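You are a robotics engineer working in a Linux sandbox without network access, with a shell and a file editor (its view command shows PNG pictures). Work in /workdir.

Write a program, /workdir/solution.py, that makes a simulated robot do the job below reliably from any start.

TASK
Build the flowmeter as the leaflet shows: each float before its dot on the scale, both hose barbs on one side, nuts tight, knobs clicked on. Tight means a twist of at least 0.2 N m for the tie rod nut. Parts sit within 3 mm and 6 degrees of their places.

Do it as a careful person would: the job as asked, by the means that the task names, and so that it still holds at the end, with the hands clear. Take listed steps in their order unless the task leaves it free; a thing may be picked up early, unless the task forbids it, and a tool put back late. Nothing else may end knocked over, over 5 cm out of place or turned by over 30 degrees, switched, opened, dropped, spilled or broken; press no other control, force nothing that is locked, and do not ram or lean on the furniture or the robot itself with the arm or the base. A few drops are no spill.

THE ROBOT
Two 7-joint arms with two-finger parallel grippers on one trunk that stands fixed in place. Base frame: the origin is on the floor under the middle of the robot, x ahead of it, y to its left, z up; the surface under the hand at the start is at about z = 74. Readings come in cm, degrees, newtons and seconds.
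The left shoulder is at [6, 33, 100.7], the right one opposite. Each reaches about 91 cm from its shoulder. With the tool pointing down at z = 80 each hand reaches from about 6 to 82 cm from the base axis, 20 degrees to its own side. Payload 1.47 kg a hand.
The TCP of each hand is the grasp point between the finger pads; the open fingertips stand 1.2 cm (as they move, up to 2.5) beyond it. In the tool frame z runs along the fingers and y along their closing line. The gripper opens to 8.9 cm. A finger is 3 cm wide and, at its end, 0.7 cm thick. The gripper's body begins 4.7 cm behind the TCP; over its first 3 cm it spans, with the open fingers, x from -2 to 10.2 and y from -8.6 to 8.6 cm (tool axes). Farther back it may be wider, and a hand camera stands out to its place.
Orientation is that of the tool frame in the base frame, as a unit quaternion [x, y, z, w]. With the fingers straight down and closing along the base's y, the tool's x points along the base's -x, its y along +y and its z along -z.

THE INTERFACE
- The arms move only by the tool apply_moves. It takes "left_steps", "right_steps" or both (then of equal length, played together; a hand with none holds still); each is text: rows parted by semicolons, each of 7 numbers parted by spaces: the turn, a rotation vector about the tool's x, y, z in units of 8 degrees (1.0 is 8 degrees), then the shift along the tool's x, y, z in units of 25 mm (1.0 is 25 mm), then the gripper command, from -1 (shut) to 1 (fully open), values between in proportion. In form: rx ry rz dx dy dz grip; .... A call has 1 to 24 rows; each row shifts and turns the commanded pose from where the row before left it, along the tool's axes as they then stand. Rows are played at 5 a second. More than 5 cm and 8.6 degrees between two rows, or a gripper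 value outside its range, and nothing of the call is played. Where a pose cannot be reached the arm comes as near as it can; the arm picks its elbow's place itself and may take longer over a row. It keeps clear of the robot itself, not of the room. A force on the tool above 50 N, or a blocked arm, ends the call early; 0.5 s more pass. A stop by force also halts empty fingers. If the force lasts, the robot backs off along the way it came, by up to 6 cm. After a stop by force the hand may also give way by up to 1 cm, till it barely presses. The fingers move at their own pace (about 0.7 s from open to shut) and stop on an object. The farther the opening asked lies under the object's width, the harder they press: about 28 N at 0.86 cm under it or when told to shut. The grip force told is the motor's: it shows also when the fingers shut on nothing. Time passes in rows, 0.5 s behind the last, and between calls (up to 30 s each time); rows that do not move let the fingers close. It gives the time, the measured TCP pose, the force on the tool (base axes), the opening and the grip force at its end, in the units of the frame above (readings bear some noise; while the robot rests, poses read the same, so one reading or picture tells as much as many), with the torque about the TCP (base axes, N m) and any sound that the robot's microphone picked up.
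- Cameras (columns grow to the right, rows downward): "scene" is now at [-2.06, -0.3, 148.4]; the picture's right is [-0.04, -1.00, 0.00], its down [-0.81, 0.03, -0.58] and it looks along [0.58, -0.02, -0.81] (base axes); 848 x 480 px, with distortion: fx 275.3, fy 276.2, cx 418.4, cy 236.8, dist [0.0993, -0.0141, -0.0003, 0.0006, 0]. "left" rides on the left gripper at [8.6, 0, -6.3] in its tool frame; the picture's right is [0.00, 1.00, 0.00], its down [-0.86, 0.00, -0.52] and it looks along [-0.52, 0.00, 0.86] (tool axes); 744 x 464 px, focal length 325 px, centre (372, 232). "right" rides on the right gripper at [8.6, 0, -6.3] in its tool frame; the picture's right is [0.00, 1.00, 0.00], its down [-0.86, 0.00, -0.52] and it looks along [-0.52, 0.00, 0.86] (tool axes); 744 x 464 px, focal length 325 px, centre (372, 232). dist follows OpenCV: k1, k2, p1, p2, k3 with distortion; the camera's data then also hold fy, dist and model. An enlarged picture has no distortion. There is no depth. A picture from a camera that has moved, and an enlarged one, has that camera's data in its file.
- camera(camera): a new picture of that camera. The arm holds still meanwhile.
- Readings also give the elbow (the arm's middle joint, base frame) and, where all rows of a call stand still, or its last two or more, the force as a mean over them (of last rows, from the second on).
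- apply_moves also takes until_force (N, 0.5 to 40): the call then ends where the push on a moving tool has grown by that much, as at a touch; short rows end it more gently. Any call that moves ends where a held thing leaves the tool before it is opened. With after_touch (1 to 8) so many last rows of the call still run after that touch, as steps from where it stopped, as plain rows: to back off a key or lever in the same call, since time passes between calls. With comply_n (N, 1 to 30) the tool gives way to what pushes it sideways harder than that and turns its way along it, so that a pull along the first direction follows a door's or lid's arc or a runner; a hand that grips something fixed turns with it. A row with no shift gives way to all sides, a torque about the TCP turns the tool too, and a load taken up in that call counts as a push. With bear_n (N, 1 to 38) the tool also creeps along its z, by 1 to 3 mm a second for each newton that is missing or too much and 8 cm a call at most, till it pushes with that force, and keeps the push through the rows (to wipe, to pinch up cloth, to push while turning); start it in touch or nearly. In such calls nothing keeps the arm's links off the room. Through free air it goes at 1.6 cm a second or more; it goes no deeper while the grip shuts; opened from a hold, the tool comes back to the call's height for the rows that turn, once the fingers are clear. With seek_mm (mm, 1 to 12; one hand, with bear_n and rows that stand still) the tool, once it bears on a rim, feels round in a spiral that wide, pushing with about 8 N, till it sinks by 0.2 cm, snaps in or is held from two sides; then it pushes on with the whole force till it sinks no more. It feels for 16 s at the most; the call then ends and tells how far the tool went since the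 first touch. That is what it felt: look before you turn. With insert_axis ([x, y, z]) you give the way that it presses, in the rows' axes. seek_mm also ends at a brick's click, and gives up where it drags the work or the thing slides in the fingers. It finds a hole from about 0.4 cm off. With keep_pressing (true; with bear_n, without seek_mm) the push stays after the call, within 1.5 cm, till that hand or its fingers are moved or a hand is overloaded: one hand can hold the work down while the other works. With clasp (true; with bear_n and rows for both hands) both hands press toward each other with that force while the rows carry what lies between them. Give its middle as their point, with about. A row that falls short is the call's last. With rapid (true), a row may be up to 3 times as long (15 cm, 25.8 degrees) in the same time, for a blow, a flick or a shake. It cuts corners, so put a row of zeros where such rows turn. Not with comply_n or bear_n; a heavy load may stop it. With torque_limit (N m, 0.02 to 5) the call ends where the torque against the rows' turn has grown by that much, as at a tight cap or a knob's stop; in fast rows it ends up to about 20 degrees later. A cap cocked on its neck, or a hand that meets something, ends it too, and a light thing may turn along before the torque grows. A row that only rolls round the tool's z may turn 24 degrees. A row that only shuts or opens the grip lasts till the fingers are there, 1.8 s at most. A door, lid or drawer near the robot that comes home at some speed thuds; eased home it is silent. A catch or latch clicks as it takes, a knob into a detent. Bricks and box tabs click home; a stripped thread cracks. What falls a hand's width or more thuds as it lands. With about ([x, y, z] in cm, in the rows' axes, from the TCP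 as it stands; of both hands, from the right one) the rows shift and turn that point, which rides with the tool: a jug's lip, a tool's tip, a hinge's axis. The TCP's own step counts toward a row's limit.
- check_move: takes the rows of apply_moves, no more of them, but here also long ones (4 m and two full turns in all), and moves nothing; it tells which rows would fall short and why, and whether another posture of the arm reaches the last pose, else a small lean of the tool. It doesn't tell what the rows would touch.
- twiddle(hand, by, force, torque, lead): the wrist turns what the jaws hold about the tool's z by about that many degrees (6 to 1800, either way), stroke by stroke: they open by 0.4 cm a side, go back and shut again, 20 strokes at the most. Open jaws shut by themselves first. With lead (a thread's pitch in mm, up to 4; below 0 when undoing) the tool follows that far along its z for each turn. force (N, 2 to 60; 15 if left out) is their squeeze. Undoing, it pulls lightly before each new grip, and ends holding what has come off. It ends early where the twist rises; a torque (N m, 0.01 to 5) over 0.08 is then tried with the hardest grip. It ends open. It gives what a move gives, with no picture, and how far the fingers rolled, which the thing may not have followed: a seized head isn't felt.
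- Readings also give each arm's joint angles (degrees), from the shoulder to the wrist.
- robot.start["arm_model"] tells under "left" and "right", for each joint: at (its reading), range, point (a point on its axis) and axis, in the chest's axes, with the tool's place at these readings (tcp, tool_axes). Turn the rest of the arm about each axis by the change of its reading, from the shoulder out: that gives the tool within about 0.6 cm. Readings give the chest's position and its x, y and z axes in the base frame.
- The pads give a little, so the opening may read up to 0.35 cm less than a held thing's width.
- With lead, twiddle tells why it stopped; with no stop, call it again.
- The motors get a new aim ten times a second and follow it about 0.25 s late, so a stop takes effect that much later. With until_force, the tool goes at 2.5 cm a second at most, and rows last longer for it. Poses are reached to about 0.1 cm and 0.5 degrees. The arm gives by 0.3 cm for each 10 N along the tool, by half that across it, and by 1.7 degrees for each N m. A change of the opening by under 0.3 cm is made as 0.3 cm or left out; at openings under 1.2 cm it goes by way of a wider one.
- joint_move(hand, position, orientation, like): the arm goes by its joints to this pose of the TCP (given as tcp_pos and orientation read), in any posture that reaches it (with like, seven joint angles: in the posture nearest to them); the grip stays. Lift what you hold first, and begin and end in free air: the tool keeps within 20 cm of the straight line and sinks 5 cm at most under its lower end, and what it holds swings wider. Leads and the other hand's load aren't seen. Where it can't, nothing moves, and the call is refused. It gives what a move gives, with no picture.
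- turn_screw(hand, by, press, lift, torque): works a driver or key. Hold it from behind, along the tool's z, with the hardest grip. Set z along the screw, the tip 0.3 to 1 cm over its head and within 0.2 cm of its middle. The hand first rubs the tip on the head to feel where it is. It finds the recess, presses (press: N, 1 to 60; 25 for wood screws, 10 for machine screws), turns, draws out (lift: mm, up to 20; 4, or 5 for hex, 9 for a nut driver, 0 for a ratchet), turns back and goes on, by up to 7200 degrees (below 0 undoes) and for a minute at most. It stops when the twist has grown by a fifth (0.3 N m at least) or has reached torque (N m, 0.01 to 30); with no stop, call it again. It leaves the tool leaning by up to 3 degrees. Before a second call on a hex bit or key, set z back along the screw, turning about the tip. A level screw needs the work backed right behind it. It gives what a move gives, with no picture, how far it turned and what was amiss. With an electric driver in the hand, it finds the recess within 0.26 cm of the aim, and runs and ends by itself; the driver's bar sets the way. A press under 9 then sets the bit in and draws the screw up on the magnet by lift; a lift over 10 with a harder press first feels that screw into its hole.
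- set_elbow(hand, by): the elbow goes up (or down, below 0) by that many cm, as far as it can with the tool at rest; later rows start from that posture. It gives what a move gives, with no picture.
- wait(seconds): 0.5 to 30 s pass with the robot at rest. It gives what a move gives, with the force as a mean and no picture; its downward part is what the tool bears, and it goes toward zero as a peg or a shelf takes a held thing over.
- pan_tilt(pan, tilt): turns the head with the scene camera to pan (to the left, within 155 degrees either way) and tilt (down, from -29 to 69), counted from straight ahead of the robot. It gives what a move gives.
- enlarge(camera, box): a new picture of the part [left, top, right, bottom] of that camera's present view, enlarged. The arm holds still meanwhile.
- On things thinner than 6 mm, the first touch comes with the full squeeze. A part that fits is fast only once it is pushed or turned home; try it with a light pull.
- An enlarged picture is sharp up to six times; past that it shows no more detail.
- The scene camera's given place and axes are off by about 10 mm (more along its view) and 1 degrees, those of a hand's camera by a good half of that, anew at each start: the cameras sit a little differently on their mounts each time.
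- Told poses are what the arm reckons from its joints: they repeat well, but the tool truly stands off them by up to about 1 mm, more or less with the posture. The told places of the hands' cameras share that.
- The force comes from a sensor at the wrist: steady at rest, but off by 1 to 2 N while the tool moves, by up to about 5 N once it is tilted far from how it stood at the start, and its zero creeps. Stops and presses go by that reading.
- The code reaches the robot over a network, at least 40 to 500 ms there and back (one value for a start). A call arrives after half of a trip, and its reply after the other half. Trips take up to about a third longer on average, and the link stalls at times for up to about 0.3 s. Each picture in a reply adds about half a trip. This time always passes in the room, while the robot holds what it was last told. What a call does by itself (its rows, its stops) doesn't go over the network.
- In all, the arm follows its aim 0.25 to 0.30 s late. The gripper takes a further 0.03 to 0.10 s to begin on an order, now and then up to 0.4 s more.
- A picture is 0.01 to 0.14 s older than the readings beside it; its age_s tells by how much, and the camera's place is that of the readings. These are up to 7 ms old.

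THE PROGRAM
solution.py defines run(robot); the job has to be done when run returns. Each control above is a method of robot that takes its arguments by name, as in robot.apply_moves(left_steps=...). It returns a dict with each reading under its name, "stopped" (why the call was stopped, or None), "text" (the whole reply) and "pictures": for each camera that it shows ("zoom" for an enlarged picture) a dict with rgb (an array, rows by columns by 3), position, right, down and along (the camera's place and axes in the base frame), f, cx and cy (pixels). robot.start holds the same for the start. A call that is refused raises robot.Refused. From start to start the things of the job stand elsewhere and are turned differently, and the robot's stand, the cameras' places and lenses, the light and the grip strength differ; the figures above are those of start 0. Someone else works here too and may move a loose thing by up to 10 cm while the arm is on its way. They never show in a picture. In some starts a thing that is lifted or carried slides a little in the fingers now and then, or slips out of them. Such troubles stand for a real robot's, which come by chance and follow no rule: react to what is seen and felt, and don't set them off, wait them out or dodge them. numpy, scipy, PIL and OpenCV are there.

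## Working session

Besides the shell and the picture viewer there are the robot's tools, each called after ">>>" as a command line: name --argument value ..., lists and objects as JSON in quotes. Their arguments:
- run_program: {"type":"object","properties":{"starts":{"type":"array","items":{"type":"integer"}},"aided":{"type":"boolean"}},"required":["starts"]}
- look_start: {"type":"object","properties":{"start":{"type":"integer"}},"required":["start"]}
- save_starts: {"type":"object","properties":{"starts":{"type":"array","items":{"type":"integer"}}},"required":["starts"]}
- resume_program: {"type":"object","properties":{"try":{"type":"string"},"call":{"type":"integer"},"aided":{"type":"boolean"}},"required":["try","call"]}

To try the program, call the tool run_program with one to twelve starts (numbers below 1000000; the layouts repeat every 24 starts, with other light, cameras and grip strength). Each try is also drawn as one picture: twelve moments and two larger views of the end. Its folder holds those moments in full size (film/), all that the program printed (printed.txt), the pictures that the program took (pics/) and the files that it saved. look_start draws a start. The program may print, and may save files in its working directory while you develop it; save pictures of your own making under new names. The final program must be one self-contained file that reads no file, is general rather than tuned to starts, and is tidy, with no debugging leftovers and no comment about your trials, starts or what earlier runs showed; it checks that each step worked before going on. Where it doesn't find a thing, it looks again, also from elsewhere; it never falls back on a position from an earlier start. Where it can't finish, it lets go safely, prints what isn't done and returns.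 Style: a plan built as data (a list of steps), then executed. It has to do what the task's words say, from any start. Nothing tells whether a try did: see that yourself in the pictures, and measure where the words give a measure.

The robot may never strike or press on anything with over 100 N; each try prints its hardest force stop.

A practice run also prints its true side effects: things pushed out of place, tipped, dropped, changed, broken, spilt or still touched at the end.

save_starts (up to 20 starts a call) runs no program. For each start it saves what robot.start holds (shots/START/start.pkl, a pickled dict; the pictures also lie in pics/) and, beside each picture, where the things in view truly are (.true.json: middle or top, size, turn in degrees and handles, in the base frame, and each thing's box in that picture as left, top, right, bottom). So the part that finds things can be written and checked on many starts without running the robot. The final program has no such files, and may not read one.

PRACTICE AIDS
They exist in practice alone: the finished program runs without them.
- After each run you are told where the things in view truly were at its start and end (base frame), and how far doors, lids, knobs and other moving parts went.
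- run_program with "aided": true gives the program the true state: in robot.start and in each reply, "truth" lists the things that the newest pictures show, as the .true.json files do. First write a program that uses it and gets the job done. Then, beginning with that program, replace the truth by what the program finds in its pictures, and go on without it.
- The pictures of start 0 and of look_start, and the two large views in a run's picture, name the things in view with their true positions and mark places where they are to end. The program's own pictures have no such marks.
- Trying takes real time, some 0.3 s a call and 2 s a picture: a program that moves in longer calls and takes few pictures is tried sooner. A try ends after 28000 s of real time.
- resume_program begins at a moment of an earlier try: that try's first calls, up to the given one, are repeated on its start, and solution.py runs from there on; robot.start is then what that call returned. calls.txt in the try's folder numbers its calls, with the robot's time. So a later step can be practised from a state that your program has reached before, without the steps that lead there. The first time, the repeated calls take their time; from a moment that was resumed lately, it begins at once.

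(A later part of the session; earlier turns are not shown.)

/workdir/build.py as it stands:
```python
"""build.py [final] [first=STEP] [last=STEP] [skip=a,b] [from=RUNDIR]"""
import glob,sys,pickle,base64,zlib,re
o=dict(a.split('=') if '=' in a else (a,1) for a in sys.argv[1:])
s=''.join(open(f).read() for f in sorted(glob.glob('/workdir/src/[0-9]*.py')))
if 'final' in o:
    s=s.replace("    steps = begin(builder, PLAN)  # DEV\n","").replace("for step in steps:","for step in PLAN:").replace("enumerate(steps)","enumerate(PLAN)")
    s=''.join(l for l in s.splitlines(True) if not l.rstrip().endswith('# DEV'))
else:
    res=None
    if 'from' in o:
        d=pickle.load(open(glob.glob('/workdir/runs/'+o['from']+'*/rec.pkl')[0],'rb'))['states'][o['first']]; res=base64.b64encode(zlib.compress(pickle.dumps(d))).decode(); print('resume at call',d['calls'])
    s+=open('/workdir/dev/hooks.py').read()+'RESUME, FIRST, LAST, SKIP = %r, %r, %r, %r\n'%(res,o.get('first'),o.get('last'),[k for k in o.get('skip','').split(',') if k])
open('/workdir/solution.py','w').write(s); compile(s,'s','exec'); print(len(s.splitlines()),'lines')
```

View /workdir/tmp/m.png

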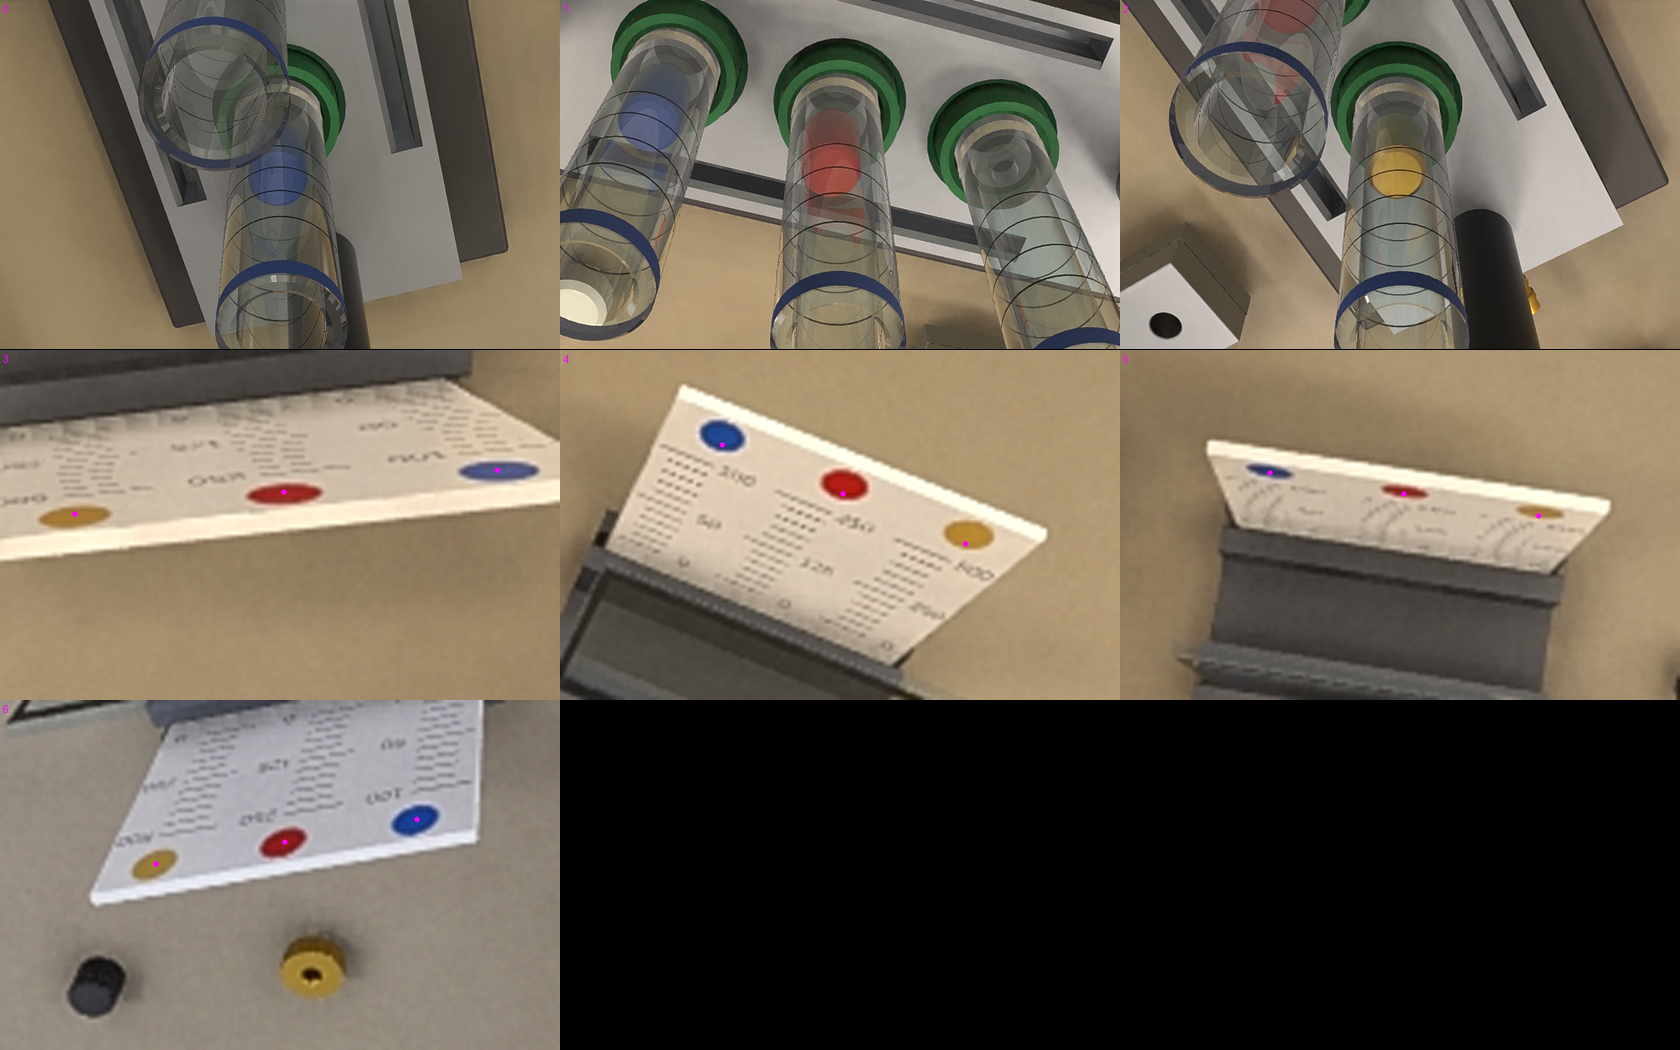

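```bash
cd /workdir && wc -l src/* dev/*.py build.py && cat src/01_geometry.py src/02_parts.py
```

```text
   265 src/01_geometry.py
   167 src/02_parts.py
   250 src/03_fitting.py
   222 src/04_finding.py
    66 src/05_kinematics.py
   251 src/06_planning.py
   157 src/07_arm.py
   134 src/08_cell.py
   251 src/09_skills.py
    48 src/10_plan.py
    13 dev/a1.py
    41 dev/a2.py
     7 dev/a3.py
    25 dev/an2.py
     1 dev/arm.py
    26 dev/col.py
    63 dev/common.py
    25 dev/e1.py
    31 dev/e2.py
    21 dev/e3.py
    19 dev/e4.py
    20 dev/e5.py
    31 dev/e6.py
    37 dev/e7.py
     3 dev/ed.py
    24 dev/fake.py
    36 dev/fing.py
    11 dev/fing2.py
    10 dev/fing3.py
    17 dev/fing4.py
    50 dev/geo1.py
    38 dev/geo2.py
    26 dev/geo3.py
    16 dev/geo4.py
    15 dev/geo5.py
    16 dev/geo6.py
    17 dev/geo7.py
    11 dev/geo8.py
    59 dev/hooks.py
    14 dev/k1.py
     8 dev/leaf.py
    15 dev/leaf2.py
    90 dev/lib.py
    20 dev/mkbench.py
    10 dev/show.py
    10 dev/t1.py
    17 dev/t2.py
    28 dev/t3.py
    19 dev/tri.py
    13 build.py
  2764 total
"""Builds the flowmeter of the leaflet. Lengths are in cm, angles in degrees, forces in N."""
import copy
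from dataclasses import dataclass
from functools import cached_property, lru_cache

import cv2
import numpy as np
from scipy.spatial import ConvexHull, cKDTree
from scipy.spatial.transform import Rotation


class Setback(Exception):
    """Something did not go as meant. The step may be tried again."""


# ---------------------------------------------------------------- frames and solids

X, Y, Z = np.eye(3)


def unit(v):
    v = np.asarray(v, float)
    return v / np.maximum(np.linalg.norm(v, axis=-1, keepdims=True), 1e-12)


def wrap(angle):
    return (angle + 180.0) % 360.0 - 180.0


def grid(*axes):
    """All combinations of the given values, one in each row."""
    return np.stack(np.meshgrid(*axes, indexing="ij"), -1).reshape(-1, len(axes)).astype(float)


def spaced(low, high, step):
    return np.linspace(low, high, int(np.ceil(abs(high - low) / step)) + 1)


def frame(position=(0, 0, 0), rotation=None):
    pose = np.eye(4)
    pose[:3, 3] = position
    if rotation is not None:
        pose[:3, :3] = rotation
    return pose


def shift(x=0.0, y=0.0, z=0.0):
    return frame((x, y, z))


def turn(axis, angle=1.0):
    """The turn by the rotation vector axis * angle."""
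    return frame(rotation=cv2.Rodrigues(np.radians(np.asarray(axis, float) * angle))[0])


def nudge(twist):
    """A motion from its three shifts and three turns."""
    return shift(*twist[:3]) @ turn(twist[3:])


def nudges(twists):
    motions = np.tile(np.eye(4), (len(twists), 1, 1))
    motions[:, :3, :3] = Rotation.from_rotvec(twists[:, 3:], degrees=True).as_matrix()
    motions[:, :3, 3] = twists[:, :3]
    return motions


def flat(x, y, z, heading=0.0):
    return shift(x, y, z) @ turn(Z, heading)


def inverse(pose):
    return np.linalg.inv(pose)


def carry(pose, points):
    """The points as moved by one pose, or by each of many."""
    offset = pose[:3, 3] if pose.ndim == 2 else pose[:, None, :3, 3]
    return np.asarray(points, float) @ np.swapaxes(pose[..., :3, :3], -1, -2) + offset


def heading_of(vector):
    return float(np.degrees(np.arctan2(vector[1], vector[0])))


def angle_between(a, b):
    return np.degrees(np.arccos(np.clip(unit(a) @ unit(b), -1, 1)))


def rotation_vector(pose):
    return Rotation.from_matrix(pose[..., :3, :3]).as_rotvec(degrees=True)


def apart(a, b):
    """The distance and the angle between two poses."""
    return np.linalg.norm(a[:3, 3] - b[:3, 3]), np.linalg.norm(rotation_vector(inverse(a) @ b))


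def between(a, b, share):
    return frame(a[:3, 3] + share * (b[:3, 3] - a[:3, 3]), (a @ turn(rotation_vector(inverse(a) @ b), share))[:3, :3])


def segment(a, b, step):
    """Points along a straight edge, with their directions."""
    a, b = np.asarray(a, float), np.asarray(b, float)
    count = max(2, int(np.linalg.norm(b - a) / step + 0.37))
    along = (np.arange(count)[:, None] + 0.5) / count
    return a + along * (b - a), np.tile(unit(b - a), (count, 1))


def circle(radius, height, step):
    count = max(12, int(2 * np.pi * radius / step + 0.37))
    angle = np.arange(count) * 2 * np.pi / count
    cos, sin = np.cos(angle), np.sin(angle)
    return (np.column_stack([radius * cos, radius * sin, np.full(count, height)]),
            np.column_stack([-sin, cos, np.zeros(count)]))


class Box:
    """A solid. Unless it is edged its edges are not looked for; if it is clear it hides nothing."""

    def __init__(self, xs, ys, zs, pose=np.eye(4), edged=True, clear=False):
        self.low, self.high = np.sort([xs, ys, zs], axis=1).T.astype(float)
        self.pose, self.edged, self.clear = pose, edged, clear

    def distance(self, points):
        out = np.maximum(self.low - points, points - self.high)
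        return np.linalg.norm(np.maximum(out, 0), axis=-1) + np.minimum(out.max(-1), 0)

    def edges(self, eye, step):
        corners = grid(*zip(self.low, self.high))
        return [segment(corners[a], corners[a | bit], step) for a in range(8) for bit in (1, 2, 4) if not a & bit]

    def surface(self, step):
        points = grid(*(spaced(low, high, step) for low, high in zip(self.low, self.high)))
        return points[self.distance(points) > -1e-6]


class Lathe:
    """A solid turned about z. Its profile lists (radius, height) anticlockwise."""

    def __init__(self, profile, pose=np.eye(4), edged=True, clear=False):
        self.profile = np.array(profile, float)
        self.pose, self.edged, self.clear = pose, edged, clear
        self.sides = [(a, b) for a, b in zip(self.profile, np.roll(self.profile, -1, 0)) if a[0] or b[0]]
        radius, height = self.profile.T
        self.low = np.array([-radius.max(), -radius.max(), height.min()])
        self.high = np.array([radius.max(), radius.max(), height.max()])

    def distance(self, points):
        radius, height = np.hypot(points[..., 0], points[..., 1]), points[..., 2]
        nearest, inside = np.full(radius.shape, np.inf), np.zeros(radius.shape, bool)
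        for a, b in self.sides:
            (dr, dh), r, h = b - a, radius - a[0], height - a[1]
            along = np.clip((r * dr + h * dh) / (dr * dr + dh * dh), 0, 1)
            nearest = np.minimum(nearest, (r - along * dr) ** 2 + (h - along * dh) ** 2)
            if dh:
                inside ^= ((a[1] > height) != (b[1] > height)) & (r < h * dr / dh)
        return np.sqrt(nearest) * np.where(inside, -1, 1)

    def edges(self, eye, step):
        found = [circle(radius, height, step) for radius, height in self.profile if radius]
        bearing, away = np.arctan2(eye[1], eye[0]), np.hypot(eye[0], eye[1])
        for a, b in self.sides:
            dr, dh = b - a
            if dh > 0 and abs(cos := (a[0] + dr / dh * (eye[2] - a[1])) / (away + 1e-9)) < 1:
                for angle in (bearing - np.arccos(cos), bearing + np.arccos(cos)):
                    out = np.array([np.cos(angle), np.sin(angle), 0])
                    found.append(segment(a[0] * out + a[1] * Z, b[0] * out + b[1] * Z, step))
        return found

    def surface(self, step):
        return np.vstack([circle(*(a + share * (b - a)), step)[0] for a, b in self.sides
                          for share in spaced(0, 1, step / np.linalg.norm(b - a))[1:]])


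def cylinder(radius, bottom, top, pose=np.eye(4), **options):
    return Lathe([(0, bottom), (radius, bottom), (radius, top), (0, top)], pose, **options)


class Ring:
    """A round edge on a surface."""

    def __init__(self, radius, pose):
        self.radius, self.pose = radius, pose

    def edges(self, eye, step):
        return [circle(self.radius, 0.0, step)]


class Line:
    """Straight edges on a surface, from point to point."""

    def __init__(self, *points, pose=np.eye(4)):
        self.points, self.pose = points, pose

    def edges(self, eye, step):
        return [segment(a, b, step) for a, b in zip(self.points, self.points[1:])]


def oblong(xs, ys, pose):
    return Line(*[(xs[i], ys[j], 0) for i, j in ((0, 0), (1, 0), (1, 1), (0, 1), (0, 0))], pose=pose)


class Shape:
    """Solids, and marks on them that show as further edges."""

    def __init__(self, solids, marks=()):
        self.solids, self.marks = list(solids), list(marks)
        self.opaque = [solid for solid in self.solids if not solid.clear]
        self.corners = np.vstack([carry(s.pose, grid(*zip(s.low, s.high))) for s in self.solids])
        self.low, self.high = self.corners.min(0), self.corners.max(0)
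        self.middle, self.radius = (self.low + self.high) / 2, np.linalg.norm(self.high - self.low) / 2

    def joined(self, others):
        """This shape together with others, given as (shape, pose in this one's frame)."""
        def moved(piece, pose):
            piece = copy.copy(piece)
            piece.pose = pose @ piece.pose
            return piece

        return Shape(self.solids + [moved(solid, pose) for shape, pose in others for solid in shape.solids],
                     self.marks + [moved(mark, pose) for shape, pose in others for mark in shape.marks])

    @cached_property
    def hulls(self):
        """For each solid, points that span it."""
        return [carry(s.pose, s.surface(30.0 if isinstance(s, Box) else 0.6)) for s in self.solids]

    @cached_property
    def cloud(self):
        """Points all over the surface."""
        return np.vstack([carry(s.pose, s.surface(max(0.6, self.radius / 25))) for s in self.solids])

    def distance(self, points, solids=None):
        return np.min([s.distance((points - s.pose[:3, 3]) @ s.pose[:3, :3]) for s in solids or self.solids], axis=0)

    def edges(self, eye, step):
        """Points on all edges and outlines as seen from eye, their directions, and which lie on marks."""
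        points, directions, marked = [], [], []
        for piece in [solid for solid in self.solids if solid.edged] + self.marks:
            for p, d in piece.edges(carry(inverse(piece.pose), eye), step):
                points.append(carry(piece.pose, p))
                directions.append(d @ piece.pose[:3, :3].T)
                marked.append(np.full(len(p), piece in self.marks))
        return np.vstack(points), np.vstack(directions), np.concatenate(marked)

    def hides(self, points, eye, first=0.03):
        """Whether the shape stands between each point and the eye."""
        hidden = np.zeros(len(points), bool)
        rays, length = unit(eye - points), np.linalg.norm(eye - points, axis=1)
        nearest = np.einsum("ij,ij->i", self.middle - points, rays)
        miss = np.linalg.norm(points + np.maximum(nearest, 0)[:, None] * rays - self.middle, axis=1)
        gone, end = np.maximum(first, nearest - self.radius), np.minimum(length, nearest + self.radius)
        live = np.flatnonzero(miss < self.radius)
        for count in range(40):
            if not len(live) or not self.opaque:
                break
            gap = self.distance(points[live] + gone[live, None] * rays[live], self.opaque)
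            hidden[live] = gap < -0.003
            gone[live] += np.maximum(gap, 0.02 + 0.015 * count)
            live = live[~hidden[live] & (gone[live] < end[live])]
        return hidden


# ---------------------------------------------------------------- the things of the job, and the gripper

TABLE = 74.0
TAN, GREY, DARK, WHITE, GREEN, BLUE, RED, GOLD = (1 << k for k in range(8))
NEUTRAL = GREY | DARK | WHITE
COLUMNS, RODS, SLOT = (-3.8, 0.0, 3.8), (-8.0, 8.0), 2.7
FLOOR, DECK, SHOULDER, ROD_TOP = 2.2, 3.6, 13.3, 16.5


@dataclass(eq=False)
class Kind:
    """A sort of thing. Its frame lies at the middle of its bottom; x points to a barb, y to the back."""
    name: str
    shape: Shape
    colour: int = 0           # of a small round part
    patches: tuple = ()       # (points, colours) by which a large thing is searched
    tell: tuple = ()          # (points, colours) that tell which way round it stands
    headings: tuple = (0,)    # turns about z that leave its outline much the same
    holds: tuple = ()         # (kind, pose) of what stands in it at first
    width: float = 0.0        # between the fingers
    opening: float = 0.0      # the opening with which it is approached
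    release: float = 0.0      # the opening that lets it go
    zone: tuple = (0.0, 0.0)  # the heights between which it is held
    offsets: tuple = (0.0,)   # the places along x where it may be held
    round: bool = True
    rise: float = 1.5         # how far it goes straight up from where it was


@dataclass(eq=False)
class Thing:
    kind: Kind
    pose: np.ndarray
    on: "Thing" = None    # what it stands in or on, if not the table
    seat: "Seat" = None   # where it has been built in
    lost: bool = False    # it is no longer where it was last seen

    @property
    def middle(self):
        return carry(self.pose, self.kind.shape.middle)


@dataclass(eq=False)
class Seat:
    """A place for a part. Heights count from the table."""
    kind: Kind
    place: tuple         # where the part ends up, in the base's frame
    mouth: float         # the height at which it meets what takes it
    level: float         # the fingers stay above this height...
    rim: float = np.inf  # ...within this distance of the part's axis
    into: Kind = None    # the part that takes it, if not the base
    drop: float = 0.0    # how far above its end it is let go
    lean: float = 40.0   # how far the hand may lean
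    firm: bool = True    # whether it is lowered until it bears on something
    slack: float = 0.25  # how much higher than that it may come to rest


def around(half_length, half_width, sides=slice(None)):
    """Points on the table in front of a footprint, at its ends and behind it."""
    along, across = spaced(-half_length, half_length, 2.5), spaced(-half_width, half_width, 2.5)
    rows = [grid(along, [-half_width - 1.2], [0]), grid([-half_length - 1.5, half_length + 1.5], across, [0]),
            grid(along, [half_width + 1.2], [0])]
    return np.vstack(rows[sides])


def turned(name, profile, colour, **options):
    return Kind(name, Shape([Lathe(profile)]), colour, **options)


def plate(name, clear):
    return Kind(name, Shape([Box((-5.5, 5.5), (-0.2, 0.2), (0, 10.6), clear=clear)]), width=0.4, opening=2.0,
                release=1.3, zone=(9.2, 10.6), offsets=(-1.9, 1.9), round=False, rise=2.6)


ALONG_X = turn(Y, 90)
BASE = Kind("base", Shape(
    [Box((-10.48, 10.48), (-4.97, 4.97), (0, 1.15)), Box((-9.5, 9.5), (-3.4, 3.4), (1.15, DECK))]
    + [Lathe([(0, DECK), (0.89, DECK), (0.89, SHOULDER), (0.4, SHOULDER), (0.4, 16.25), (0.3, ROD_TOP), (0, ROD_TOP)],
             shift(x)) for x in RODS]
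    + [cylinder(0.4, 9.5, 11.5, shift(z=2.4) @ ALONG_X, edged=False, clear=True)],
    [Ring(radius, shift(x, 0, DECK - depth)) for x in COLUMNS for radius, depth in ((1.56, 0), (1.41, 0.16))]
    + [oblong((-5.6, 5.6), (y - 0.385, y + 0.385), shift(z=DECK)) for y in (-SLOT, SLOT)]),
    patches=((grid(spaced(-9, 9, 3), (-2.6, 0, 2.6), [DECK]), NEUTRAL),
             (grid(spaced(-9.7, 9.7, 4), (-4.3, 4.3), [1.15]), GREY | DARK),
             (grid(RODS, [0], (6, 9, 12)), DARK), (around(10.5, 5.5), TAN)),
    tell=(grid((10.2, 10.6, 11.0), [0], (2.4, 2.55)), GOLD), headings=(0, 180))
BLOCK = Kind("valve block", Shape(
    [Box((-9.48, 9.48), (-1.59, 1.59), (0, 2.4))]
    + [Lathe([(0, 2.4), (0.8, 2.4), (0.8, 2.82), (0.295, 2.82), (0.295, 3.68), (0.19, 3.8), (0, 3.8)], shift(x))
       for x in COLUMNS]
    + [cylinder(0.4, 9.5, 11.5, shift(z=1.2) @ ALONG_X, edged=False, clear=True)],
    [Ring(0.445, shift(x, 0, 2.4)) for x in RODS]),
    patches=((grid(spaced(-8.7, 8.7, 2), (-1, 1), [2.4]), NEUTRAL | GOLD), (grid(COLUMNS, (-0.5, 0.5), [2.8]), GOLD),
             (around(10, 2.2), TAN)),
    tell=(grid((10.2, 10.6, 11.0), [0], (1.2, 1.35)), GOLD), headings=(0, 180),
    width=3.2, opening=4.4, release=4.0, zone=(0.4, 2.4), offsets=(0.0, -2.0, 2.0), round=False)
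DOTS = grid(COLUMNS, [-0.2], [9.55])
SCALE, GUARD = plate("scale plate", False), plate("tube guard", True)
TUBE = Kind("flow tube", Shape(
    [cylinder(0.99, 0, 8.9), cylinder(1.0, 8.9, 10.5, edged=False, clear=True)],
    [Ring(1.0, shift(z=height)) for height in (2.0, 2.52, 10.0, 10.39)]),
    width=2.0, opening=4.0, release=2.8, zone=(8.0, 10.5), rise=3.2)
CUP = turned("seal cup", [(0.4, 0), (1.385, 0), (1.385, 2.3), (1.18, 2.3), (1.035, 2.16), (1.035, 0.4), (0.4, 0.4)],
             GREEN, width=1.9, opening=4.2, release=3.3, zone=(0.2, 2.3))
FLOATS = {colour: turned(f"{name} float", [(0, 0), (0.36, 0), (0.6, 0.42), (0.6, 2.1), (0.5, 2.2), (0, 2.2)], colour,
                         width=1.2, opening=2.8, release=2.0, zone=(0.45, 2.1))
          for name, colour in (("blue", BLUE), ("red", RED), ("gold", GOLD))}
STOP = turned("float stop", [(0, 0), (0.52, 0), (0.66, 0.12), (0.66, 0.7), (1, 0.7), (1, 1.6), (0.8, 1.8), (0, 1.8)],
              WHITE, width=2.0, opening=3.6, release=2.8, zone=(0.7, 1.6))
NUT = turned("nut", [(0.46, 0), (0.85, 0), (0.85, 0.36), (1.3, 0.36), (1.3, 1.4), (0.49, 1.4), (0.46, 1.32)],
             GOLD, width=2.55, opening=4.1, release=3.4, zone=(0.36, 1.4))
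KNOB = turned("knob", [(0.4, 0), (1, 0), (1, 1.6), (0.88, 1.75), (0, 1.75), (0, 1.1), (0.4, 1.1)],
              DARK, width=2.0, opening=3.6, release=2.8, zone=(0.2, 1.6))
SMALL = [CUP, *FLOATS.values(), STOP, NUT, KNOB]

PEGS = [shift(x, 6.5, 1.5) for x in (-6.5, 0, 6.5)]
RACK = Kind("rack", Shape(
    [Box((-9.5, 9.5), (-9.5, 9.5), (0, 1.5))] + [cylinder(0.65, 0, 2.4, peg, edged=False, clear=True) for peg in PEGS],
    [Ring(0.63, shift(x, y, 1.5)) for x in (-6.5, 0, 6.5) for y in (-7.0, -0.5)]),
    patches=((grid(spaced(-8.5, 8.5, 3), spaced(-8.5, 8.5, 3), [1.5]), GREY | DARK), (around(9.5, 9.5), TAN)),
    headings=(0, 90, 180, 270), holds=tuple((TUBE, peg) for peg in PEGS))
STAND = Kind("stand", Shape(
    [Box((-6, 6), (-4, 4), (0, 0.6))]
    + [Box((-6, 6), (side * inner, side * outer), (0.6, 2.4)) for side in (-1, 1)
       for inner, outer in ((1.6, 2.54), (3.08, 4))]),
    patches=((grid(spaced(-5, 5, 2.5), (-3.5, -1.5, 0.5), [2]), GREY | DARK),
             (grid((-4.8, -2, 2, 4.8), [2.6], (7.5, 9, 10.5)), WHITE | GREY), (around(6, 4), TAN)),
    tell=(np.vstack([DOTS + (x, 2.8, 0.6) for x in (-0.3, 0, 0.3)]), BLUE | RED | GOLD),
    holds=((GUARD, shift(0, -2.8, 0.6)), (SCALE, shift(0, 2.8, 0.6))))
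BOARD = turn(X, 60)
LEAFLET = Kind("leaflet", Shape(
    [Box((-21.2, 21.2), (0, 30.4), (-0.3, 0), BOARD), Box((-21.2, 21.2), (15, 19.5), (0, 25), edged=False, clear=True),
     Box((-21.2, 21.2), (7, 15), (0, 11), edged=False, clear=True)],
    [oblong((5.6, 19.5), (1.3, 7.85), BOARD)]),
    patches=((carry(BOARD, grid((-20.4, -10, 0, 10, 20.4), (0.6, 9, 18.5, 27.5), [0])), WHITE),
             (carry(BOARD, grid(spaced(6.5, 18.5, 3), (2, 7), [0])), GREY | DARK),
             (grid(spaced(-20, 20, 4), [-1.5], [0]), TAN), (grid((-23.5, 23.5), (1, 4, 7), [0]), TAN)))
LARGE = [LEAFLET, RACK, BASE, STAND, BLOCK]

FULL_OPENING = 8.87
BODY = Shape([Box((-2.7, 2.7), (-5.2, 5.2), (-9, -4.7)), Box((-3.7, 3.7), (-5.3, 5.3), (-18, -9)),
              cylinder(4.6, -30, -18), Box((-5.5, -3), (-1.7, 1.7), (-12, -8.3)),
              Box((3, 8.5), (-1, 1), (-12.3, -8)), Box((7.5, 11.1), (-1.4, 1.4), (-9.8, -6.3))])
FINGERS_DOWN = turn(Y, 180)
MOUNT = frame((8.6, 0, -6.3), np.column_stack([Y, unit((-0.856, 0, -0.517)), unit((-0.517, 0, 0.856))]))


def fingertip(opening):
    """How far the fingertips stand beyond the TCP."""
    return np.sqrt(5.41 ** 2 - (opening / 2 - 0.92) ** 2) - 2.89


@lru_cache(maxsize=64)
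def fingers(opening):
    """The fingers and their links, marked where the hand's own camera sees sharp edges."""
    tip, half, solids, marks = fingertip(opening), opening / 2, [], []
    for side in (-1, 1):
        at = shift(0, side * half, tip)
        solids += [Box((-x, x), (side * inner, side * outer), heights, at, edged=False) for x, inner, outer, heights in (
            (1.57, 0, 0.7, (-4.1, 0)), (0.85, 0.7, 1.35, (-4.1, -0.9)), (1.35, 0.2, 2.4, (-5.3, -3.9)),
            (1.35, 0.2, min(5.2 - 0.05 * opening, 8.6 - half), (-8.5 - tip, -5.1)))]
        marks += [Line(*[(x, side * y, z) for x, y, z in line], pose=at) for line in (
            ((1.574, 0.7, -0.5), (1.574, 0.7, -3.6)), ((1.454, 0.25, -0.143), (1.454, 0.6, -0.143)),
            ((1.457, 0, -0.7), (1.457, 0, -3.4)), ((-1.457, 0, -0.7), (-1.457, 0, -3.4)),
            ((1, 0, -0.17), (-1, 0, -0.17)))]
    return Shape(solids, marks)
```

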